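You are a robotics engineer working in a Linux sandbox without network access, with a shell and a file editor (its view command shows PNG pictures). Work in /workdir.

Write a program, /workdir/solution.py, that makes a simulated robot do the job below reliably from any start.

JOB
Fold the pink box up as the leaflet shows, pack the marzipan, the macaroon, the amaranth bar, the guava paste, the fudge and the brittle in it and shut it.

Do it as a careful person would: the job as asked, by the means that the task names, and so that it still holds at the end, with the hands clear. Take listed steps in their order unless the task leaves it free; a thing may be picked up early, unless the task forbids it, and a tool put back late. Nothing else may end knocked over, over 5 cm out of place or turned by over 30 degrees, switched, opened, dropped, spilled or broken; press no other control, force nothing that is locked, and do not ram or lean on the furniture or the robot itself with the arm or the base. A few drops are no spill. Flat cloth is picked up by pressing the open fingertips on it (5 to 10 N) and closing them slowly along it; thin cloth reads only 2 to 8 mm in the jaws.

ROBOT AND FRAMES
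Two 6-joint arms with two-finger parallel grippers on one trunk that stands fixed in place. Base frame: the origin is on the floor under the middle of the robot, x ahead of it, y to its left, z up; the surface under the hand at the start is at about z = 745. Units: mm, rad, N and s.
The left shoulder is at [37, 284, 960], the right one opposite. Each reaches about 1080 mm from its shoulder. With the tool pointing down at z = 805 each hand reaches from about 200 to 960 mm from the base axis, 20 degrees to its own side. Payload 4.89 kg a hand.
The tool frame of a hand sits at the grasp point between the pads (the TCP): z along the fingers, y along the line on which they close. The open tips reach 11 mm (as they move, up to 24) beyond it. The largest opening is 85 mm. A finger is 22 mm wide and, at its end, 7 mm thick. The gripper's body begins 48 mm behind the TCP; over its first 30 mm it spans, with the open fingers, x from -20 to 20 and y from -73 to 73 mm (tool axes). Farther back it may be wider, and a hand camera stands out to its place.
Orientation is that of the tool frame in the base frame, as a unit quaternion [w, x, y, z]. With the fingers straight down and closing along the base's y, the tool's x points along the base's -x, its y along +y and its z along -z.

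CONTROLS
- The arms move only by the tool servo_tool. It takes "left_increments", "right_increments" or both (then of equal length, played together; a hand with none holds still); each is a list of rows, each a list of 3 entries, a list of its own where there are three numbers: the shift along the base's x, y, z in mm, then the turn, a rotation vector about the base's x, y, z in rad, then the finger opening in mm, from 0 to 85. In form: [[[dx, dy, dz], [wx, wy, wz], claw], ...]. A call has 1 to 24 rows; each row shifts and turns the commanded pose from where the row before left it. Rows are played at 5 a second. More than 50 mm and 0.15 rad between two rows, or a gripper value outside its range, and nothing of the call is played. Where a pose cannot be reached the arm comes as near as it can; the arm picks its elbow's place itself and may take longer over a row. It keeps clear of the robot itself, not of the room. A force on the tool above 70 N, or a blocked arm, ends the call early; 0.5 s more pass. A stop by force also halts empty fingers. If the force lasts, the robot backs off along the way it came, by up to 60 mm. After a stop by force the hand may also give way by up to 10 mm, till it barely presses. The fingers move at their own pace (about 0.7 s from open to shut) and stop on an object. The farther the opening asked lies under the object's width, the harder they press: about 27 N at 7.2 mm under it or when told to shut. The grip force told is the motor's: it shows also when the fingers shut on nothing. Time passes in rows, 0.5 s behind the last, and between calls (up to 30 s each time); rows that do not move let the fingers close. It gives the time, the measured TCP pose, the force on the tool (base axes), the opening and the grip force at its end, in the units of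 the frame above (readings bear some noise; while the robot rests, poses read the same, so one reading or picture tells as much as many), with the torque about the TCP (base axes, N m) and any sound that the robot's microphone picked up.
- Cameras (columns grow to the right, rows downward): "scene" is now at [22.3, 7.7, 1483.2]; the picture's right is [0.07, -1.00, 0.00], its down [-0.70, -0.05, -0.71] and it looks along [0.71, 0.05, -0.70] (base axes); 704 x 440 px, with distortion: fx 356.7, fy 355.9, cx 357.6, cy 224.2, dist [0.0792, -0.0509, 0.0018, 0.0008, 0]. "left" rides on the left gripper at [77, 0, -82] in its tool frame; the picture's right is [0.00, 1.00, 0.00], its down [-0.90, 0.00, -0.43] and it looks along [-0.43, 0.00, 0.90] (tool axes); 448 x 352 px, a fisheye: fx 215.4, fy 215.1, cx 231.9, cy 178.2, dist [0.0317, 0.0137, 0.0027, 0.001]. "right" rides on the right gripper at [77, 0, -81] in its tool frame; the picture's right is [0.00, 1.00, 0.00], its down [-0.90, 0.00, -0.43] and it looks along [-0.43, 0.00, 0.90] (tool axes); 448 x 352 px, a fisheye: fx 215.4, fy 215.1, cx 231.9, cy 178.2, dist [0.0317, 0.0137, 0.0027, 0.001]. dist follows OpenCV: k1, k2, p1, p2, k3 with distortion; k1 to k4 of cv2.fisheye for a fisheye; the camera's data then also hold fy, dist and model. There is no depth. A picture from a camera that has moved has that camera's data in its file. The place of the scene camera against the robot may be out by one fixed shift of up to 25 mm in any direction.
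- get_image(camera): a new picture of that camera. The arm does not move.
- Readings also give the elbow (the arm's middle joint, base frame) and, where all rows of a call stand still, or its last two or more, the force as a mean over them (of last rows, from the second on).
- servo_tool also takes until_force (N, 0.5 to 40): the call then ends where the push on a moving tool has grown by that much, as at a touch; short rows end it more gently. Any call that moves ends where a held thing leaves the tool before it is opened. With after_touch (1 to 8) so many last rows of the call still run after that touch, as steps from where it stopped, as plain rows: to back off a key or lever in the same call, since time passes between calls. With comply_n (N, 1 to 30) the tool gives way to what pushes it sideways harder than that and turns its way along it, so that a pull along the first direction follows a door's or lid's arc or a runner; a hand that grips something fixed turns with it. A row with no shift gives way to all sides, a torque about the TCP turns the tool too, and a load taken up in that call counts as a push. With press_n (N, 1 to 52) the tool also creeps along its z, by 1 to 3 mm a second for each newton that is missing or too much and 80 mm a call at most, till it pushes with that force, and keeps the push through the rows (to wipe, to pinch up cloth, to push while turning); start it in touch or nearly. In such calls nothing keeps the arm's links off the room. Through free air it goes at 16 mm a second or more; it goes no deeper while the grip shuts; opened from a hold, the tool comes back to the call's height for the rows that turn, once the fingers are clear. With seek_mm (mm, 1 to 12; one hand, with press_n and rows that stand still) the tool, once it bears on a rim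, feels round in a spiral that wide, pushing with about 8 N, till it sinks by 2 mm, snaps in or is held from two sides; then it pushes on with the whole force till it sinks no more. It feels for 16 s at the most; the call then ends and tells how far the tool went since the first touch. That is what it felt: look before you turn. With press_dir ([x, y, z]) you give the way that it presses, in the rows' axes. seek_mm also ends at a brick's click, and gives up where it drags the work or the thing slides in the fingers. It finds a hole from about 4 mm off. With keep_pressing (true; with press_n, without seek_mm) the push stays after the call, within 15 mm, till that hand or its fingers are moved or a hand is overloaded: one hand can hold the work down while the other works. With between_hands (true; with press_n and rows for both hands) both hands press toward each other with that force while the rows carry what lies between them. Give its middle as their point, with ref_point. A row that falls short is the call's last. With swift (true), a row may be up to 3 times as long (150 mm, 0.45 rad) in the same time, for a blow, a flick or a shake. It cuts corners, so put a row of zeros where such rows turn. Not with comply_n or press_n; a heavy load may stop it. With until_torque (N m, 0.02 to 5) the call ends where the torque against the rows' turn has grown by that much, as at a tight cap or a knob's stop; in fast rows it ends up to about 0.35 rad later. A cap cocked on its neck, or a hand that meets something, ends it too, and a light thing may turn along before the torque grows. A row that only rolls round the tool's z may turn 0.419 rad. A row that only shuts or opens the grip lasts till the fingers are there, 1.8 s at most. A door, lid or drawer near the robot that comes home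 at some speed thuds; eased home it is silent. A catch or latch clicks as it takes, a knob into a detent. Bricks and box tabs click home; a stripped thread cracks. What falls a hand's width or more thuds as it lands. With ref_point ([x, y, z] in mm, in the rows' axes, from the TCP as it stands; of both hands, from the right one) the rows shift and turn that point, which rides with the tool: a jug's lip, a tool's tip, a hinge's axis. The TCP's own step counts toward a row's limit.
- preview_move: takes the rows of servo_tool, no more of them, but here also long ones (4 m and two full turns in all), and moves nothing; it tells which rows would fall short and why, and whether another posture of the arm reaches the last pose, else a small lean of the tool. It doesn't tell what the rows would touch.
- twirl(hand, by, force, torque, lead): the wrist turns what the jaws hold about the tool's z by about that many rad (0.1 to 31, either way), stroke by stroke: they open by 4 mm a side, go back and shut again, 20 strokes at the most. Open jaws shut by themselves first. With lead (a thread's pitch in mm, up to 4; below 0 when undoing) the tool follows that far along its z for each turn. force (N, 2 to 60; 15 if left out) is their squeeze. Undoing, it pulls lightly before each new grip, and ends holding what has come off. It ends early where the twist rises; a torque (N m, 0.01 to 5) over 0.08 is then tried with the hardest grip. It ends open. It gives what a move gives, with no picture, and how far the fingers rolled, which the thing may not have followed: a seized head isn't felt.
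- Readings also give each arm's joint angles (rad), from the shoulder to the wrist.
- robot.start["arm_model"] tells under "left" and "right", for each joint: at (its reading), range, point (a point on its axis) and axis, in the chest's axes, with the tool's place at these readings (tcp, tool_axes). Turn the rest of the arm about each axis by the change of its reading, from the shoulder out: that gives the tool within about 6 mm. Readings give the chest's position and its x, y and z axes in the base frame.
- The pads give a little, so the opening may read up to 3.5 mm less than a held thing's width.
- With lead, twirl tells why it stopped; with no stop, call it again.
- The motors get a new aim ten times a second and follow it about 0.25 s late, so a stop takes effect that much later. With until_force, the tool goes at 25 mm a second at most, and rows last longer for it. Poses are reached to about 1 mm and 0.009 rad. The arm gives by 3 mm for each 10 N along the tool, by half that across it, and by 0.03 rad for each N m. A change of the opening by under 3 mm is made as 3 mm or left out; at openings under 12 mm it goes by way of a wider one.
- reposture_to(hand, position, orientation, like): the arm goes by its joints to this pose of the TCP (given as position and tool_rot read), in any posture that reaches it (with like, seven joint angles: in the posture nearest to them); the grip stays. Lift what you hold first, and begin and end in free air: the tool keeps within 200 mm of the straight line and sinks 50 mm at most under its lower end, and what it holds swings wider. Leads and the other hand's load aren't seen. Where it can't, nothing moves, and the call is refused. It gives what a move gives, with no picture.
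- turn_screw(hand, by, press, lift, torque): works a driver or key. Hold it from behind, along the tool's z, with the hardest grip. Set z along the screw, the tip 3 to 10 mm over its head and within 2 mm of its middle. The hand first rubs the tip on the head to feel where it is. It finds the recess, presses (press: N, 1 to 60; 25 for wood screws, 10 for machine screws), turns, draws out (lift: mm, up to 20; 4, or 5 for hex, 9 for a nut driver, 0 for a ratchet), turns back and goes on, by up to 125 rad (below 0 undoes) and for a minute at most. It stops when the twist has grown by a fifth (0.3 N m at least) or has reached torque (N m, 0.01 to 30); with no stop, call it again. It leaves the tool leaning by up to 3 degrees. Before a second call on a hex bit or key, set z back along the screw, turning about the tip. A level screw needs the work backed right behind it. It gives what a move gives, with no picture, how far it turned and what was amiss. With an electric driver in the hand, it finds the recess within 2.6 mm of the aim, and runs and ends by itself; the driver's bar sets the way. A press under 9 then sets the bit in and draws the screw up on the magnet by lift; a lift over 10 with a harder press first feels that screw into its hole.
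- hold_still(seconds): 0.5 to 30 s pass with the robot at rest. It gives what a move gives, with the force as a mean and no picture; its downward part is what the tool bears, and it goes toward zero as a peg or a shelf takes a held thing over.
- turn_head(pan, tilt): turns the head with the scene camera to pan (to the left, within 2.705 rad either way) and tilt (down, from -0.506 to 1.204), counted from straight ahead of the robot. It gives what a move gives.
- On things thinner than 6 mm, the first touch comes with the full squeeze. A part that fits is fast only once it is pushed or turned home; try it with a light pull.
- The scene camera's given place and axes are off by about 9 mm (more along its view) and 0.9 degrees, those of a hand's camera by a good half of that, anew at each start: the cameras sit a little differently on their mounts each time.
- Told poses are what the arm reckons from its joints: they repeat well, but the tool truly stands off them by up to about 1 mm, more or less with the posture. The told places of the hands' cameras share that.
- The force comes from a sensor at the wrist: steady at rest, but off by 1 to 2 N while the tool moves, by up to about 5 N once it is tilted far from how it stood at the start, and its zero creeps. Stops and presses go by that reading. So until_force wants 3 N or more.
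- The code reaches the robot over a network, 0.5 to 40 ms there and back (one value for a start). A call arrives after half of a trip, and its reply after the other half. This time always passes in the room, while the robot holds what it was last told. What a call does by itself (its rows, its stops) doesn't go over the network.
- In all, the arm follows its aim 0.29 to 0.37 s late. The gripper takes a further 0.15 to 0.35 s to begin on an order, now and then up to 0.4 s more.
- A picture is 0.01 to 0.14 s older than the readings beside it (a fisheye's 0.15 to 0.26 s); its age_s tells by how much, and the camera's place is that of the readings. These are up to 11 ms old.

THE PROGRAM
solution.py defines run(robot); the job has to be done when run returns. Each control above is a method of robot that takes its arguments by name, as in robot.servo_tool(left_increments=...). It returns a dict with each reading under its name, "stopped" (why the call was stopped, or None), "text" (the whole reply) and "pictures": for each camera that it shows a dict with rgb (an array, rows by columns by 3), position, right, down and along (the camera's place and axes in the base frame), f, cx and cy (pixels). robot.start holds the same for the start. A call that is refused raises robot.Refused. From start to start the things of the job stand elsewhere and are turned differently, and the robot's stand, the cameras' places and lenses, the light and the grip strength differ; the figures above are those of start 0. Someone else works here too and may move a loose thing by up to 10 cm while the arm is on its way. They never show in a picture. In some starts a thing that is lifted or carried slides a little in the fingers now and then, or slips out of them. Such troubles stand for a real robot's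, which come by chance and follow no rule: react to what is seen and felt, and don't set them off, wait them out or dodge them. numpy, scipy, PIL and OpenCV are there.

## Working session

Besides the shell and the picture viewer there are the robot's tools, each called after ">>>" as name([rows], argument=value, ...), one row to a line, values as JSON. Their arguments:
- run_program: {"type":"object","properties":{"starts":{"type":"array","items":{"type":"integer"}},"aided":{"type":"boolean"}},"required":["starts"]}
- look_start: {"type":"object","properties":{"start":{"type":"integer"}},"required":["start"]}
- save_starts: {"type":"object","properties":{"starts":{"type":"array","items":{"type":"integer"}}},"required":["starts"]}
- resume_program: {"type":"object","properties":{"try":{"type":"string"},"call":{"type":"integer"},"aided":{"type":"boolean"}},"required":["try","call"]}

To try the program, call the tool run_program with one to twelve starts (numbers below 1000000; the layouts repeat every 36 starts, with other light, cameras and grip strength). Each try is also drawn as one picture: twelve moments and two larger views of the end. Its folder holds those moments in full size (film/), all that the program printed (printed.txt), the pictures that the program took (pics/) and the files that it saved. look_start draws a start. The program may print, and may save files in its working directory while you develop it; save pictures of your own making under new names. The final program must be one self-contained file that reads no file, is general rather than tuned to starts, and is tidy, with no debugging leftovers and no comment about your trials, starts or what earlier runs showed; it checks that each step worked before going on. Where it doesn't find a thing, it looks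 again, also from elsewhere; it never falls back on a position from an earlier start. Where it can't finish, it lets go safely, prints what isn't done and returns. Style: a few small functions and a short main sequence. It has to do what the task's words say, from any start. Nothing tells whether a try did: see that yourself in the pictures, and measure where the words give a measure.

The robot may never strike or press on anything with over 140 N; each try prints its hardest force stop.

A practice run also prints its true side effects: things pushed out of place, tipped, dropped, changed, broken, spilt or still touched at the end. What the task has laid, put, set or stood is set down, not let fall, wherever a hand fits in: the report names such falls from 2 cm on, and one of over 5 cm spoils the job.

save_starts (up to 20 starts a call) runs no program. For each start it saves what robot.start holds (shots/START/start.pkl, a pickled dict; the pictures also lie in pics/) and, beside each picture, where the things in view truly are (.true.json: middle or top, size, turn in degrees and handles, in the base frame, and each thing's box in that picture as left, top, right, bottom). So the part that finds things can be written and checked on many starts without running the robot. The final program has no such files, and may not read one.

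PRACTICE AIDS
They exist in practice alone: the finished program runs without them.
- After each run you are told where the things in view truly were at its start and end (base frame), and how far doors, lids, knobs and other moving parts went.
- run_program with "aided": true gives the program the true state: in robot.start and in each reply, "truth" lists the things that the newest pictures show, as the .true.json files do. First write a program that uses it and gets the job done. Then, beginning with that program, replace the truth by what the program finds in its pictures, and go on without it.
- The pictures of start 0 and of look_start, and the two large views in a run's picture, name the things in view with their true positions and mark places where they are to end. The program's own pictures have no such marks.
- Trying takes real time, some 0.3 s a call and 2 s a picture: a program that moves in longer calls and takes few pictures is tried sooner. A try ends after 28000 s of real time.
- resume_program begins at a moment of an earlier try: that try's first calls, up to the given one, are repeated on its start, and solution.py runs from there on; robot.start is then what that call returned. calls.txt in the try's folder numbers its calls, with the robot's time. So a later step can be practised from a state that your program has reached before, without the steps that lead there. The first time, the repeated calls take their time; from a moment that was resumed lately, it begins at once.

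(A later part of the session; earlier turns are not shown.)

```bash
cd /workdir && cat pt.py views.py c3.py c5.py sv.py L; ls runs
```

```text
from views import *
import time
exec(open('/workdir/src/a_core.py').read()+open('/workdir/src/b_see.py').read()+open('/workdir/src/b_sweets.py').read())
NAME={'front wall':'front','wall top':'top','inner wall':'inner','back wall':'back','lid':'lid','lid flap':('flap',0),'left lid wing':('flap',-1),'right lid wing':('flap',1),'left side':('side',-1),'right side':('side',1),'left front ear':('ear',-1,-1),'left back ear':('ear',-1,1),'right front ear':('ear',1,-1),'right back ear':('ear',1,1)}
def tplace(r): t=r['truth']['pink box']; return vec(*t['centre'][:2],t['yaw'])
def tfolds(r): return {NAME[k[9:]]:t['now'] for k,t in r['truth'].items() if 'now' in t}
def edge_of(run): l=int(run.split('start')[1])%36; return 680 if l in(2,32) else 630 if l in(6,8,9,19,21,26,27,28,29,30) else 580
def draw(v,place,folds,k=2):
    im=up(np.asarray(v.picture['rgb']),k); o=box_outlines(place,folds); m,rim,n=v.silhouette(o); px=v.project(stacked(o))
    for p,f in zip(px,rim): cv2.circle(im,tuple(np.int32(np.clip(p*k+(k-1)/2,-9,3000))),1,(0,255,0) if f else (0,0,255),-1)
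    return im
V=allviews(); RUNS=sorted({r['run'] for r in V})
def calibrate(run):
    R=[r for r in V if r['run']==run and r['tag']=='calib']; M={h:np.zeros(6) for h in HANDS}
    if not R: return None,None,None,None
    vs=[View(r['pics'][h],M[h],edge_of(run)) for r in R for h in HANDS]
    p,q=fit_box(vs,tplace(R[0])+(4,-4,1),{},40,list(M.values()))
    return M,p-tplace(R[0]),q,vs
from dp import *; from tools import *
import glob, os
def allviews():
    if os.path.exists('/tmp/views.pkl'): return pickle.load(open('/tmp/views.pkl','rb'))
    V=[]
    for d in sorted(glob.glob('runs/02[2-9]_*')+glob.glob('runs/0[3-9]*')):
        if not os.path.exists(d+'/data.pkl'): continue
        for i,r in enumerate(recs(d+'/data.pkl')): r['run']=d[5:]; r['i']=i; V.append(r)
    pickle.dump(V,open('/tmp/views.pkl','wb')); return V
from pt import *
import sys
N=list(SWEETS)
def rep(tag,f,T,names):
    o=''
    for n in names:
        s,p,y=f[n]; t=T[n]; e=p[:2]-t['centre'][:2]; d=np.linalg.norm(e)
        o+=f" | {s:.2f} {d:3.0f}"+(f" z{p[2]+745-t['foot_top_z'][0]:.0f}" if abs(p[2]+745-t['foot_top_z'][0])>3 else '')+(f" y{wrap(y-t['yaw'],180):.0f}" if n[:2]!='ma' else '')
    print(f'{tag:28}',o)
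def outside(place): 
    def f(g):
        l=(g-vec(*place[:2],0))@rz(place[2]); return (np.abs(l[...,0])>110)|(l[...,1]<-115)
    return f
for run in RUNS:
    M=calibrate(run if run[:3]!='024' else '022_start5')[0] or {'right':np.zeros(6)}; R=[r for r in V if r['run']==run]; e=edge_of(run)
    if sys.argv[1]=='s' and R[0]['tag']=='survey':
        r=R[0]; t=time.time(); vs=[View(r['pics']['right'],np.zeros(6),e)]
        f=find_sweets(vs,N,(e+200,-150),240,outside(tplace(r))); rep(run+' %.1fs'%(time.time()-t),f,r['truth'],N)
    if sys.argv[1]=='c':
        prev=[]
        for r in R:
            if r['tag']=='board': prev=[View(r['pics']['right'],M['right'],e)]; rep(run+' board',find_sweets(prev,N,(e+200,-150),240,outside(tplace(r))),r['truth'],N)
            if r['tag'][:4]=='over':
                n=r['tag'][5:]; names=N[N.index(n):]; v=[View(r['pics']['right'],M['right'],e)]; c=r['truth'][n]['centre']
                rep(run+' '+n[:6],find_sweets(v,names,c,150,outside(tplace(r))),r['truth'],names)
                rep('   both',find_sweets(v+prev,[n],c,50,outside(tplace(r))),r['truth'],[n])
from pt import *
import sys,collections
LOCK={('side',-1):89,('side',1):89,'front':89,'top':90,'inner':88,**{('ear',a,b):88 for a in(-1,1) for b in(-1,1)}}
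ST={'held':[{},{}],'side':[{('side',-1):80},{('side',1):79}],'back ears':[{('ear',1,1):86,('ear',-1,1):86}],'swapped':[{}],'front ears':[{('ear',1,-1):86,('ear',-1,-1):86}],
'front raised':[{'front':39,('side',-1):90}],'front rolled':[{'front':51,'top':48,'inner':24}],'front locked':[LOCK],'turned':[{}],'back':[{'back':35}],'twisted':[{('flap',-1):52},{('flap',1):52},{('flap',0):56}],'squeezed':[{('flap',-1):93},{('flap',1):95},{('flap',0):101}],'open':[{}],'packed':[{}]*6,'shut':[{'back':90,'lid':91}]}
CAM={'held':'l','side':'l','back ears':'l','swapped':'r','front ears':'r','front raised':'r','front rolled':'r','front locked':'lr','turned':'lr','packed':'r','back':'l','twisted':'l','squeezed':'l'}
out=collections.defaultdict(list)
for run in RUNS:
    M,e,q,_=calibrate(run)
    if not M: continue
    folds={}; n=collections.Counter(); out['calib'].append(f'{run} {e.round(1)} {q:.2f}')
    for r in V:
        tag='packed' if r['tag'][:6]=='packed' else r['tag']
        if r['run']!=run or tag not in ST: continue
        ch=ST[tag][n[tag]]; n[tag]+=1; new={**folds,**ch}; vs=[View(r['pics'][h],M[h],edge_of(run)) for h in HANDS if h[0] in CAM.get(tag,'lr') and h in r['pics']]
        p,q=fit_box(vs,tplace(r)+(3,-3,1),new,40); tf=tfolds(r)
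        ev=[evidence(vs,p,{**new,k:folds.get(k,0)},new) for k in ch] if len(ch)==2 and tag[-4:]=='ears' else [evidence(vs,p,folds,new)] if ch else []
        out[tag+str(n[tag])].append(f"{run[2:3]}_{run[9:]:3} {(p-tplace(r)).round(1)} q{q:.2f} "+' '.join(f'ev{a:.2f}/{b:.0f}' for a,b in ev)+' true '+str([round(tf.get(k,-99)) for k in ch][:5]))
        folds=new
for k,v in out.items():
    print(k); [print('   ',l) for l in v]
from pt import *
import sys
run=sys.argv[1]; a,b=int(sys.argv[2]),int(sys.argv[3])
R=[r for r in V if r['run']==run][a:b]
M=calibrate(run if run[:3]!='024' else '022_start5')[0]
ims=[];L=[]
for r in R:
    for h in HANDS:
        if h in r['pics']:
            v=View(r['pics'][h],M[h],edge_of(run)); ims.append(draw(v,tplace(r),tfolds(r),1)); L.append(f"{r['i']} {r['tag']} {h[0]}")
sheet(ims,4,'t.png',L); print(len(ims))
#!/bin/bash
# L [run] : print log of the newest (or given) run
d=$(ls -d /workdir/runs/${1}* | sort -V | tail -1); f=$(find $d -name log.txt | head -1); cat $f; tail -5 $d/printed.txt
003_start3
004_start0
005_start0
006_start0
007_start0
008_start0
009_start0
010_start0
011_start0
012_start0
013_start0
014_start0
015_start0
016_start0
016_start36
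016_start72
017_start72
018_start72
019_start72
020_start72
021_start72
022_start0
022_start16
022_start2
022_start20
022_start21
022_start28
022_start29
022_start5
023_start0
023_start110
023_start160
023_start200
023_start65
023_start93
024_start5
025_start5
```

```bash
cd /workdir && cat runs/022_start5/log.txt | cut -c1-230 | head -150
```

```text
edge 579.0 VAR 0
['stopped', 'text', 'every row is in reach', 'truth', 'pictures'] every row is in reach
['stopped', 'text', 'right hand would fall short', 'truth', 'pictures'] right hand would fall short: row 1, 2 (row 1: joint 3 at its end (1 is at the shoulder); short by 221.0 mm and 0.0 rad; no clear posture reaches the last pose
[1.9] LOOK survey |l [37 -48 249] F[0 1 0] g85 |r [216 -384 250] F[0 0 1] g85 box 730 310 y-28 
goal [683.         298.28671711 -15.        ]
[8.1] touch |l [824 487 3] F[-2 0 6] g0 |r [651 159 3] F[-1 -1 6] g0 box 730 310 y-28 
   z [np.float64(2.5), np.float64(2.6)]
[10.9] dragged |l [737 492 2] F[4 0 9] g0 |r [640 136 3] F[1 3 9] g0 box 699 304 y-21 
   z [np.float64(2.4), np.float64(2.7)]
[16.5] LOOK calib |l [12 143 199] F[0 0 0] g85 |r [44 -156 199] F[0 -1 0] g85 box 698 304 y-21 
[19.4] LOOK calib |l [10 171 190] F[0 0 0] g85 |r [10 -170 189] F[0 0 0] g85 box 698 304 y-21 
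[24.2] LOOK calib |l [-20 131 170] F[0 0 0] g85 |r [-20 -130 169] F[0 0 0] g85 box 698 304 y-21 
[29.2] hold |r [0 -46 8] F[-5 -7 33] g0 box 698 304 y-21 
[31.4] LOOK held |l [-50 42 131] F[0 0 0] g85 |r [0 -46 8] F[-5 -7 35] g0 box 698 304 y-21 
[38.9] over |l [-45 12 29] F[-4 0 7] g31 box 702 304 y-22 lbe=-4 lfe=-4 ls=137 
[46.4] LOOK side |l [-55 39 130] F[0 0 0] g85 |r [-1 -47 8] F[0 -3 34] g0 box 702 304 y-22 ls=79 
[51.5] edge [138.7  13.    0.9] |l [109 13 4] F[14 2 0] g62 box 701 304 y-21 ls=79 rs=2 
[53.4] peeled |l [91 12 40] F[10 1 3] g62 box 701 304 y-21 ls=79 rs=47 
[60.0] over |l [47 10 30] F[3 0 5] g31 box 701 304 y-21 ls=79 rbe=-2 rfe=-2 rs=135 
[67.7] LOOK side |l [51 39 131] F[0 0 0] g85 |r [-2 -46 9] F[-2 -3 35] g0 box 701 304 y-21 ls=79 rs=78 
[72.7] ear over |l [83 67 19] F[2 2 0] g15 box 700 305 y-21 ls=79 rbe=164 rs=94 
[79.5] ear over |l [-84 67 18] F[-2 0 1] g16 box 701 304 y-21 lbe=161 ls=92 rs=78 
[82.2] LOOK back ears |l [-1 69 140] F[0 0 0] g85 |r [-2 -46 9] F[-1 -2 35] g0 box 701 304 y-21 lbe=85 ls=79 rs=78 
   ASTRAY right [ -0.6  -0.1 -11.5]
[92.3] hold |l [0 34 7] F[-6 -6 30] g0 box 701 304 y-21 lbe=85 ls=79 rbe=87 rs=78 
[92.3] LOOK swapped |l [0 34 7] F[-6 -6 30] g0 |r [-1 -111 131] F[0 0 0] g85 box 701 304 y-21 lbe=85 ls=79 rbe=87 rs=78 
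[98.2] ear over |r [83 -68 19] F[1 0 1] g18 box 701 304 y-22 lbe=85 ls=79 rbe=87 rfe=157 rs=91 
   STOPPED stopped in row 23 (right hand): the held thing left the tool; the commanded pose is now th
[106.3] ear over |r [-83 -67 18] F[-1 -1 1] g16 box 704 304 y-21 lbe=85 lfe=160 ls=90 rbe=87 rs=79 
[109.7] LOOK front ears |l [-1 35 7] F[0 -2 30] g0 |r [-3 -111 130] F[0 0 0] g85 box 704 304 y-21 lbe=85 lfe=86 ls=80 rbe=87 rfe=84 rs=79 
   ASTRAY left [-1.4 -0.4 -4.4]
[116.0] side grip |l [-92 35 16] F[0 0 0] g3 box 704 304 y-21 lbe=85 lfe=86 ls=90 rfe=84 
[122.9] box lifted |l [-91 35 49] F[0 -1 0] g3 |r [8 -189 58] F[0 0 0] g60 box 703 304 y-21 z766 t9 lbe=85 lfe=86 ls=81 rfe=84 
[128.1] box down |l [-92 36 16] F[-3 -3 18] g3 |r [7 -165 24] F[0 0 -1] g60 box 704 305 y-21 fw=7 iw=3 lbe=85 lfe=86 ls=90 rfe=84 wt=4 
[131.1] front up |r [7 -69 89] F[0 -2 1] g60 box 705 305 y-21 fw=85 iw=5 lbe=85 lfe=89 ls=90 rfe=88 wt=6 
[133.8] LOOK front raised |l [-92 35 16] F[-2 -2 18] g3 |r [6 -179 127] F[1 0 0] g60 box 705 305 y-21 fw=40 lbe=85 lfe=86 ls=90 rfe=84 
[138.1] rolled |r [7 -59 58] F[1 -3 5] g0 box 705 305 y-21 fw=91 iw=13 lbe=85 lfe=104 ls=90 rfe=106 rs=86 wt=73 
[140.3] pushed |r [7 -58 25] F[0 1 4] g0 box 705 305 y-21 fw=90 iw=42 lbe=85 lfe=90 ls=90 rfe=90 rs=90 wt=97 
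[146.2] LOOK front rolled |l [-92 35 16] F[-2 -1 18] g3 |r [7 -146 133] F[0 0 0] g85 box 705 305 y-21 fw=50 iw=20 lbe=85 lfe=87 ls=90 rfe=84 wt=54 
[149.7] wall up |r [7 -84 66] F[-1 -2 -2] g71 box 706 306 y-20 fw=84 iw=20 lbe=85 lfe=89 ls=90 rfe=93 wt=49 
   STOPPED stopped in row 14 (right hand): the held thing left the tool; the commanded pose is now th
[154.3] fold 148 |r [7 -83 21] F[1 0 3] g29 box 706 306 y-20 fw=88 iw=49 lbe=85 lfe=90 ls=90 rfe=90 wt=97 
[156.8] gap 14 |r [6 -90 26] F[-3 5 -5] g17 box 706 304 y-21 z751 t3 fw=89 iw=85 lbe=85 lfe=90 ls=92 rfe=90 wt=81 
[158.5] gap 10.5 |r [6 -92 26] F[-3 6 -4] g14 box 706 304 y-21 z751 t3 fw=89 iw=98 lbe=85 lfe=90 ls=92 rfe=90 wt=74 
[160.5] clamped |r [7 -94 26] F[-3 1 -3] g10 box 706 304 y-21 z750 t2 fw=90 iw=110 lbe=85 lfe=90 ls=92 rfe=90 wt=70 
[162.2] slid |r [8 -94 22] F[0 1 4] g10 box 706 304 y-21 fw=90 iw=110 lbe=85 lfe=90 ls=90 rfe=90 wt=70 
[163.7] slid |r [8 -93 22] F[-1 -2 13] g10 box 706 304 y-21 fw=90 iw=110 lbe=85 lfe=90 ls=90 rfe=90 wt=70 
[165.2] slid |r [8 -93 21] F[-3 -6 23] g10 box 706 304 y-21 fw=90 iw=108 lbe=85 lfe=90 ls=90 rfe=90 wt=72 
[167.7] opened |r [8 -94 28] F[0 0 0] g19 box 706 304 y-21 fw=90 iw=104 lbe=85 lfe=90 ls=90 rfe=90 wt=75 
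[169.7] clamped |r [7 -94 27] F[-1 2 0] g10 box 706 304 y-21 fw=90 iw=104 lbe=85 lfe=90 ls=90 rfe=90 wt=76 
[171.4] slid |r [7 -93 27] F[-4 -4 12] g10 box 706 304 y-21 fw=90 iw=104 lbe=85 lfe=90 ls=90 rfe=90 wt=76 
[172.9] slid |r [7 -93 27] F[-3 -5 23] g10 box 706 304 y-21 fw=90 iw=104 lbe=85 lfe=90 ls=90 rfe=90 wt=76 
[174.4] slid |r [7 -93 27] F[-4 -8 33] g10 box 706 304 y-21 fw=90 iw=103 lbe=85 lfe=90 ls=90 rfe=90 wt=77 
[177.1] opened |r [8 -93 28] F[0 0 0] g19 box 706 304 y-21 fw=90 iw=101 lbe=85 lfe=90 ls=90 rfe=90 wt=78 
[179.1] clamped |r [8 -94 28] F[0 0 2] g10 box 706 305 y-21 fw=90 iw=102 lbe=85 lfe=90 ls=90 rfe=90 wt=78 
[180.8] slid |r [8 -93 28] F[0 -3 16] g10 box 706 305 y-21 fw=90 iw=102 lbe=85 lfe=90 ls=90 rfe=90 wt=78 
[182.3] slid |r [8 -93 28] F[-1 -5 26] g10 box 706 305 y-21 fw=90 iw=102 lbe=85 lfe=90 ls=90 rfe=90 wt=78 
   NOTE ['heard: click, click']
[183.8] slid |r [8 -93 28] F[-2 -8 35] g10 box 706 305 y-21 fw=90 iw=100 lbe=85 lfe=90 ls=90 rfe=90 wt=80 
[186.3] opened |r [8 -93 27] F[0 0 0] g19 box 706 305 y-21 fw=90 iw=99 lbe=85 lfe=90 ls=90 rfe=90 wt=80 
[188.6] LOOK front locked |l [-92 34 15] F[1 0 16] g3 |r [7 -75 132] F[0 0 0] g85 box 706 305 y-21 fw=90 iw=99 lbe=85 lfe=90 ls=90 rs=89 wt=80 
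goal [691.         210.49975694  20.        ]
[202.2] carried |r [8 -93 21] F[0 0 0] g10 box 692 211 y20 fw=90 iw=100 lfe=90 ls=90 rs=89 wt=80 
[204.5] LOOK turned |l [31 296 170] F[0 -1 0] g85 |r [7 -92 111] F[0 0 0] g30 box 692 210 y20 fw=90 iw=99 ls=90 rs=89 wt=80 
[208.9] hold |r [12 -20 6] F[-4 2 32] g0 box 692 210 y20 fw=90 iw=89 lbe=85 ls=90 rbe=86 rs=89 wt=90 
[208.9] LOOK held |l [30 296 170] F[0 -1 1] g85 |r [12 -20 6] F[-4 2 32] g0 box 692 210 y20 fw=90 iw=89 lbe=85 lfe=90 ls=90 rbe=86 rs=89 wt=90 
[216.0] lid up |l [-101 96 103] F[0 3 0] g0 box 696 211 y19 bw=90 fw=89 iw=88 lbe=90 lfe=90 llw=4 ls=90 rs=89 wt=91 
[222.9] LOOK back |l [-174 213 141] F[0 0 0] g0 |r [10 -20 6] F[1 2 31] g0 box 696 211 y19 bw=34 iw=88 lbe=86 lfe=90 ls=90 rbe=87 rs=89 wt=91 
[230.9] pinch |l [-113 259 111] F[-4 -1 4] g3 box 695 211 y19 iw=88 lfe=90 ls=90 rbe=87 rs=89 wt=91 
[237.4] twisted |l [-84 243 131] F[0 -3 2] g3 box 695 211 y19 iw=88 lfe=90 llw=99 ls=90 lid=6 rbe=87 rs=89 wt=91 
[241.3] LOOK twisted |l [-127 299 214] F[-1 -1 2] g40 |r [11 -20 6] F[1 2 32] g0 box 695 211 y19 bw=36 fw=89 iw=88 lbe=86 lfe=90 ls=90 rbe=87 rs=89 wt=91 
[249.0] caught |l [-101 83 196] F[0 0 1] g85 box 695 211 y19 bw=87 fw=89 iw=88 lfe=90 llw=52 ls=90 lid=6 rs=89 wt=91 
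[253.1] squeezed |l [-67 89 196] F[-4 0 0] g9 box 695 211 y19 bw=87 fw=89 iw=88 lfe=90 llw=167 ls=90 lid=6 rs=89 wt=91 
[263.0] LOOK squeezed |l [-132 297 270] F[-2 -2 4] g80 |r [11 -20 6] F[0 2 31] g0 box 695 211 y19 bw=35 iw=88 lbe=86 lfe=90 ls=90 rbe=87 rs=89 wt=91 
[268.7] pinch |l [112 242 130] F[0 -3 3] g3 box 695 210 y19 iw=88 lfe=90 ls=90 rbe=87 rs=89 wt=91 
[275.3] twisted |l [82 225 149] F[1 -2 2] g3 box 695 211 y19 iw=88 lfe=90 ls=90 lid=8 rbe=87 rlw=100 rs=89 wt=91 
[279.1] LOOK twisted |l [126 271 237] F[-1 -1 2] g40 |r [11 -19 6] F[0 2 31] g0 box 695 210 y19 bw=36 fw=89 iw=88 lbe=86 lfe=90 ls=90 rbe=87 rs=89 wt=91 
[286.9] caught |l [99 82 196] F[0 0 2] g85 box 695 210 y19 fw=89 iw=88 lfe=90 ls=90 lid=6 rlw=52 rs=89 wt=91 
[291.0] squeezed |l [66 89 197] F[3 0 4] g8 box 694 210 y19 fw=89 iw=88 lfe=90 ls=90 lid=8 rlw=169 rs=89 wt=91 
[299.1] LOOK squeezed |l [131 295 270] F[-2 -2 4] g80 |r [12 -19 6] F[0 3 31] g0 box 694 210 y19 fw=89 iw=88 lbe=86 lfe=90 ls=90 rbe=87 rs=89 wt=91 
[303.8] pinch |l [-1 277 174] F[1 -3 3] g3 box 694 210 y19 fw=89 iw=88 lfe=90 ls=90 rs=89 wt=91 
[307.5] twisted |l [-1 298 109] F[1 6 2] g3 box 694 210 y19 fw=89 iw=88 lfe=90 ls=90 lf=110 rs=89 wt=91 
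[309.9] LOOK twisted |l [-2 238 248] F[0 0 -1] g40 |r [11 -19 6] F[0 2 31] g0 box 694 210 y19 fw=89 iw=88 lbe=86 lfe=90 ls=90 lf=56 rbe=87 rs=89 wt=91 
[316.5] caught |l [-2 72 242] F[-2 -2 4] g85 box 694 210 y19 bw=87 fw=89 iw=88 lfe=90 ls=90 lid=6 lf=56 rs=89 wt=91 
[321.2] squeezed |l [-2 89 205] F[-1 1 2] g7 box 695 210 y19 fw=89 iw=88 lfe=90 llw=93 ls=90 lid=8 lf=172 rs=89 wt=91 
[331.0] LOOK squeezed |l [-3 342 245] F[-2 -2 4] g80 |r [11 -19 6] F[-2 2 31] g0 box 695 210 y19 fw=89 iw=88 lfe=90 ls=90 lf=102 rbe=87 rs=89 wt=91 
   ASTRAY right [ 0.4  0.2 -8.3]
[334.5] LOOK open |l [-2 342 244] F[-2 -2 4] g80 |r [9 -19 117] F[0 1 0] g0 box 695 210 y19 fw=89 iw=88 lfe=90 ls=90 lf=102 rbe=87 rs=89 wt=91 
   grip marzipan 40.6 4.2
[349.2] down marzipan |r [38 -27 10] F[0 0 1] g41 box 695 210 y19 fw=89 iw=88 lfe=90 ls=89 lf=102 rbe=87 rs=89 wt=91 
[353.8] LOOK packed marzipan |l [-2 342 244] F[-2 -3 4] g80 |r [-4 -22 130] F[0 0 0] g85 box 695 210 y19 fw=89 iw=88 lbe=86 lfe=90 ls=89 lf=102 rs=89 wt=91 
   at marzipan [ 37. -28.  11.] 0.0 0
   grip macaroon 42.9 17.1
[365.8] down macaroon |r [-35 -27 10] F[1 0 0] g43 box 695 210 y19 bw=35 fw=89 iw=88 lbe=86 ls=89 lf=102 rs=89 wt=91 
[370.1] LOOK packed macaroon |l [-2 342 244] F[-2 -2 4] g80 |r [-4 -22 130] F[0 0 -1] g85 box 695 210 y19 fw=89 iw=88 lbe=86 lfe=90 ls=89 lf=102 rs=89 wt=91 
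   at macaroon [-34. -27.  13.] -2.0 0
   grip amaranth bar 33.9 21.4
[382.6] down amaranth bar |r [37 3 12] F[0 1 1] g34 box 695 210 y19 bw=35 fw=89 iw=88 ls=89 lf=102 rbe=87 rs=89 wt=91 
[387.2] LOOK packed amaranth bar |l [-2 342 244] F[-2 -2 4] g80 |r [-5 -21 130] F[0 0 0] g85 box 695 210 y19 fw=89 iw=88 lbe=86 lfe=90 ls=89 lf=102 rs=89 wt=91 
   at amaranth bar [37.  3. 12.] 19.0 0
   STOPPED stopped in row 1 (right hand): the held thing left the tool; the commanded pose is now the
   grip guava paste 28.8 2.8
[401.4] down guava paste |r [-35 3 11] F[0 0 0] g29 box 695 210 y19 bw=35 fw=89 iw=88 lbe=85 ls=89 lf=102 rs=89 wt=91 
[406.0] LOOK packed guava paste |l [-2 342 244] F[-2 -3 4] g80 |r [-5 -22 131] F[0 0 0] g85 box 695 210 y19 fw=89 iw=88 lbe=85 lfe=90 ls=89 lf=102 rs=89 wt=91 
   at guava paste [-35.   2.  12.] 19.0 0
   grip fudge 29.1 17.4
[418.9] down fudge |r [36 59 19] F[0 0 0] g29 box 695 210 y19 bw=35 iw=88 lbe=85 ls=89 lf=102 rbe=87 rs=89 wt=91 
[423.9] LOOK packed fudge |l [-2 342 244] F[-2 -2 4] g80 |r [-6 -21 131] F[0 0 0] g85 box 695 210 y19 fw=89 iw=88 lbe=85 lfe=90 ls=89 lf=102 rs=89 wt=91 
   at fudge [36. 58. 12.] 18.0 0
   grip brittle 32.0 16.7
[437.0] down brittle |r [-35 57 16] F[0 0 0] g32 box 695 210 y19 bw=35 iw=88 lbe=85 ls=89 lf=102 rbe=87 rs=89 wt=91 
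[442.0] LOOK packed brittle |l [-2 342 244] F[-2 -2 4] g80 |r [-5 -22 132] F[0 0 0] g85 box 695 210 y19 fw=89 iw=88 lbe=85 lfe=90 ls=89 lf=102 rs=89 wt=91 
   at brittle [-34.  57.  11.] 19.0 0
[450.2] shut 160 |l [-2 -59 112] F[0 0 2] g0 |r [-20 -105 26] F[0 0 0] g0 box 694 211 y19 fw=89 iw=88 lfe=90 llw=93 lid=69 lf=102 rlw=95 wt=91 
[451.9] shut 166 |l [-2 -64 96] F[0 0 2] g0 |r [-21 -105 26] F[0 0 0] g0 box 694 211 y19 fw=89 iw=88 llw=93 ls=89 lid=75 lf=102 rlw=95 rs=89 wt=91 
[453.5] shut 172 |l [-3 -68 79] F[0 0 2] g0 |r [-21 -105 26] F[0 0 0] g0 box 694 211 y19 fw=89 iw=88 llw=93 ls=89 lid=81 lf=102 rlw=95 rs=89 wt=91 
[454.9] shut 177 |l [-3 -70 65] F[0 0 2] g0 |r [-21 -105 26] F[0 0 0] g0 box 694 211 y19 fw=89 iw=88 llw=93 ls=89 lid=86 lf=101 rlw=95 rs=89 wt=91 
[456.2] shut 180 |l [-3 -70 56] F[0 -1 1] g0 |r [-21 -105 26] F[0 0 0] g0 box 694 211 y19 fw=89 iw=88 llw=93 ls=89 lid=89 lf=101 rlw=95 rs=89 wt=91 
[457.3] pressed |l [-3 -70 50] F[0 0 1] g0 |r [-21 -105 26] F[0 0 0] g0 box 694 211 y19 fw=89 iw=88 llw=93 ls=89 lid=91 lf=101 rlw=95 rs=89 wt=91 
[466.3] LOOK shut |l [-2 -72 166] F[0 0 1] g0 |r [-29 -142 131] F[0 0 0] g85 box 694 211 y19 fw=89 iw=88 llw=93 ls=89 lid=54 lf=101 rlw=95 wt=91 
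[487.0] LOOK later |l [-2 -72 165] F[-1 0 1] g0 |r [-29 -142 131] F[0 0 0] g85 box 694 211 y19 fw=89 iw=88 llw=93 ls=89 lid=54 lf=101 rlw=95 wt=91 
```

```bash
cd /workdir && cat runs/024_start5/log.txt | cut -c1-200 | tail -60; cat runs/025_start5/printed.txt | head -40; cat tools.py dp.py
```

```text
edge 580 VAR 0
[310.1] LOOK resumed |l [-2 239 248] F[1 0 -1] g40 |r [12 -19 6] F[-1 1 31] g0 box 694 210 y19 fw=89 iw=88 lbe=86 lfe=90 ls=90 lf=56 rbe=87 rs=89 wt=91 
[316.7] caught |l [0 72 242] F[-2 -1 4] g85 box 694 210 y19 bw=87 fw=89 iw=88 lfe=90 ls=90 lid=6 lf=56 rs=89 wt=91 
[320.8] squeezed |l [0 83 207] F[0 0 1] g21 box 695 210 y19 fw=89 iw=88 lfe=90 ls=90 lid=8 lf=142 rlw=95 rs=89 wt=91 
[329.8] LOOK squeezed |l [-1 343 245] F[-2 -2 4] g79 |r [11 -19 6] F[-1 2 31] g0 box 695 210 y19 fw=89 iw=88 lfe=90 ls=90 lf=80 rbe=87 rs=89 wt=91 
   ASTRAY right [ -1.6  -0.9 -18.9]
[333.4] LOOK open |l [1 343 244] F[-2 -2 4] g79 |r [10 -19 117] F[0 1 0] g0 box 694 210 y19 fw=89 iw=88 lfe=90 ls=90 lf=80 rbe=87 rs=89 wt=91 
   grip marzipan 40.6 4.9
[347.9] down marzipan |r [37 -27 11] F[0 0 0] g41 box 694 210 y19 bw=35 fw=89 iw=88 ls=90 lf=80 rbe=87 rs=89 wt=91 
[352.4] LOOK packed marzipan |l [1 342 244] F[-2 -3 4] g79 |r [-5 -21 131] F[1 0 0] g85 box 694 210 y19 fw=89 iw=88 lbe=86 lfe=90 ls=89 lf=80 rs=89 wt=91 
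   at marzipan [ 37. -27.  11.] 1.0 0
   grip macaroon 42.9 20.9
[366.1] down macaroon |r [-35 -27 12] F[0 0 2] g43 box 694 210 y19 bw=35 fw=89 iw=88 lbe=86 ls=89 lf=80 rs=89 wt=91 
[370.7] LOOK packed macaroon |l [1 342 244] F[-2 -3 4] g79 |r [-5 -22 131] F[0 0 0] g85 box 694 210 y19 fw=89 iw=88 lbe=86 lfe=90 ls=89 lf=80 rs=89 wt=91 
   at macaroon [-35. -27.  13.] -2.0 0
   grip amaranth bar 33.9 17.1
[382.5] down amaranth bar |r [37 3 13] F[0 1 1] g34 box 694 210 y19 bw=35 fw=89 iw=88 lbe=86 ls=89 lf=80 rbe=87 rs=89 wt=91 
[387.3] LOOK packed amaranth bar |l [0 342 245] F[-2 -2 4] g79 |r [-6 -22 131] F[0 0 0] g85 box 694 210 y19 fw=89 iw=88 lbe=86 lfe=90 ls=89 lf=80 rs=89 wt=91 
   at amaranth bar [38.  3. 12.] 19.0 0
   grip guava paste 25.0 19.8
   STOPPED stopped in row 3 (right hand): the held thing left the tool; the commanded pose is now the
[400.3] down guava paste |r [-35 4 12] F[0 1 2] g28 box 694 210 y19 bw=35 fw=89 iw=88 lbe=85 ls=89 lf=80 rbe=87 rs=89 wt=91 
[405.1] LOOK packed guava paste |l [0 342 244] F[-2 -3 4] g79 |r [-5 -22 131] F[0 0 0] g85 box 694 210 y19 fw=89 iw=88 lbe=85 lfe=90 ls=89 lf=80 rs=89 wt=91 
   at guava paste [ 131. -329.   18.] 11.0 0
   grip fudge 29.1 17.5
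[417.9] down fudge |r [36 58 19] F[0 0 0] g29 box 694 210 y19 bw=35 iw=88 lbe=85 ls=89 lf=80 rbe=87 rs=89 wt=91 
[422.9] LOOK packed fudge |l [0 342 245] F[-2 -3 4] g79 |r [-6 -21 132] F[0 0 0] g85 box 694 210 y19 fw=89 iw=88 lbe=85 lfe=90 ls=89 lf=80 rs=89 wt=91 
   at fudge [36. 58. 12.] 18.0 0
   grip brittle 32.0 17.2
[435.6] down brittle |r [-35 58 17] F[0 1 1] g32 box 694 210 y19 bw=35 iw=88 lbe=85 llw=93 ls=89 lf=80 rbe=87 rs=89 wt=91 
[440.3] LOOK packed brittle |l [0 342 245] F[-2 -2 4] g79 |r [-5 -22 132] F[0 0 0] g85 box 694 210 y19 fw=89 iw=88 lbe=85 lfe=90 ls=89 lf=80 rs=89 wt=91 
   at brittle [-35.  59.  11.] 19.0 0
[449.3] shut 164 |l [0 -48 97] F[0 0 2] g0 |r [-20 -104 26] F[0 0 -1] g0 box 694 212 y19 fw=89 iw=88 llw=93 ls=89 lid=73 lf=80 rlw=95 rs=89 wt=91 
[452.7] tucked |l [0 -47 98] F[0 0 3] g0 |r [-21 -82 70] F[-1 0 -1] g0 box 694 212 y19 fw=89 iw=88 llw=93 ls=89 lid=73 lf=107 rlw=95 wt=91 
[454.5] shut 170 |l [-1 -51 83] F[0 0 3] g0 |r [-20 -86 64] F[-1 0 -1] g0 box 694 212 y19 fw=89 iw=88 llw=93 ls=89 lid=79 lf=102 rlw=95 rs=89 wt=91 
[455.5] out |l [-1 -51 83] F[0 0 2] g0 |r [-20 -125 70] F[-1 1 -1] g0 box 694 212 y19 fw=89 iw=88 llw=93 ls=89 lid=79 lf=95 rlw=95 rs=89 wt=91 
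[456.9] shut 175 |l [0 -54 70] F[0 0 2] g0 |r [-20 -125 70] F[-1 1 0] g0 box 694 212 y19 fw=89 iw=88 llw=93 ls=89 lid=84 lf=94 rlw=95 rs=89 wt=91 
[458.3] shut 180 |l [0 -54 57] F[-1 -1 2] g0 |r [-20 -125 70] F[-1 2 0] g0 box 694 212 y19 fw=89 iw=88 llw=93 ls=89 lid=89 lf=91 rlw=95 rs=89 wt=91 
[459.4] pressed |l [-1 -54 50] F[-1 0 2] g0 |r [-20 -125 70] F[-1 2 0] g0 box 694 212 y19 fw=89 iw=88 lfe=90 llw=93 ls=89 lid=92 lf=89 rlw=95 rs=89 wt=91 
   STOPPED stopped in row 1 (left hand): the force on the tool changed by as much as was asked; the c
[460.7] pressed more |l [0 -54 49] F[-1 0 4] g0 |r [-20 -125 70] F[-1 1 0] g0 box 694 212 y19 fw=89 iw=88 lfe=90 llw=93 ls=89 lid=92 lf=88 rlw=95 rs=89 wt=91 
[466.4] eased |l [0 -54 75] F[-1 -1 1] g0 |r [-20 -125 70] F[-1 1 0] g0 box 694 212 y19 fw=89 iw=88 lfe=90 llw=93 ls=89 lid=92 lf=88 rlw=95 rs=89 wt=91 
[470.7] LOOK shut |l [-1 -56 166] F[-1 -1 1] g0 |r [-31 -143 131] F[0 1 0] g85 bw=90 fw=89 iw=88 lbe=90 llw=93 ls=89 lid=92 rs=89 wt=91 
[481.4] LOOK later |l [-1 -56 166] F[0 0 1] g0 |r [-31 -143 131] F[0 0 0] g85 bw=90 fw=89 iw=88 lbe=90 llw=93 ls=89 lid=92 lf=88 rs=89 wt=91 
import numpy as np, pickle, json, cv2
from PIL import Image, ImageDraw
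def load(s): return pickle.load(open(f'/workdir/shots/{s}/start.pkl','rb'))
def truth(s,c='scene'): return json.load(open(f'/workdir/shots/{s}/pics/000_{c}.true.json'))['things']
def sheet(ims,cols,path,labels=None):
    h=max(i.shape[0] for i in ims); w=max(i.shape[1] for i in ims)
    rows=(len(ims)+cols-1)//cols
    out=np.zeros((rows*h,cols*w,3),np.uint8)
    for k,i in enumerate(ims):
        r,c=divmod(k,cols); out[r*h:r*h+i.shape[0],c*w:c*w+i.shape[1]]=i
        if labels: cv2.putText(out,str(labels[k]),(c*w+4,r*h+16),cv2.FONT_HERSHEY_SIMPLEX,0.55,(255,255,0),2)
    Image.fromarray(out).save(path)
def up(i,k): return cv2.resize(i,None,fx=k,fy=k,interpolation=cv2.INTER_CUBIC)
def rays(p,uv):
    uv=np.asarray(uv,float).reshape(-1,1,2)
    K=np.array([[p['f'],0,p['cx']],[0,p['fy'],p['cy']],[0,0,1.]])
    d=np.array(p['dist'],float)
    n=(cv2.fisheye.undistortPoints(uv,K,d) if p['model']=='fisheye' else cv2.undistortPoints(uv,K,d)).reshape(-1,2)
    R=np.array([p['right'],p['down'],p['along']])
    return np.c_[n,np.ones(len(n))]@R
def onplane(p,uv,z):
    r=rays(p,uv); o=np.array(p['position'])
    return o+r*((z-o[2])/r[:,2])[:,None]
def project(p,X):
    X=np.asarray(X,float); sh=X.shape[:-1]
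    R=np.array([p['right'],p['down'],p['along']])
    c=(X.reshape(-1,3)-np.array(p['position']))@R.T
    d=p['dist']
    if p['model']=='fisheye':
        r=np.hypot(c[:,0],c[:,1])+1e-9; th=np.arctan2(r,c[:,2]); t2=th*th
        td=th*(1+t2*(d[0]+t2*(d[1]+t2*(d[2]+t2*d[3]))))
        x,y=c[:,0]/r*td,c[:,1]/r*td
    else:
        z=np.maximum(c[:,2],1e-3)
        a,b=c[:,0]/z,c[:,1]/z; r2=np.minimum(a*a+b*b,2.5)
        k=1+r2*(d[0]+r2*(d[1]+r2*d[4]))
        x=a*k+2*d[2]*a*b+d[3]*(r2+2*a*a); y=b*k+d[2]*(r2+2*b*b)+2*d[3]*a*b
    return np.c_[p['f']*x+p['cx'],p['fy']*y+p['cy']].reshape(*sh,2)
def ortho(p,o,ex,ey,w,h,s=1.0):
    """picture of plane o + u ex + v ey, s px per mm"""
    u,v=np.meshgrid(np.arange(int(w*s))/s,np.arange(int(h*s))/s)
    X=np.array(o)+u[...,None]*np.array(ex)+v[...,None]*np.array(ey)
    uv=project(p,X).astype(np.float32)
    return cv2.remap(p['rgb'],uv[...,0],uv[...,1],cv2.INTER_CUBIC)
def loadpic(path):
    p=json.load(open(path.replace('.png','.json'))); p['rgb']=np.array(Image.open(path).convert('RGB')); return p
import pickle, cv2, numpy as np
def recs(path):
    f=open(path,'rb'); o=[]
    while True:
        try: r=pickle.load(f)
        except EOFError: break
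        for c,p in r['pics'].items(): p['rgb']=cv2.imdecode(p['rgb'],1)[...,::-1].copy()
        o.append(r)
    return o
```

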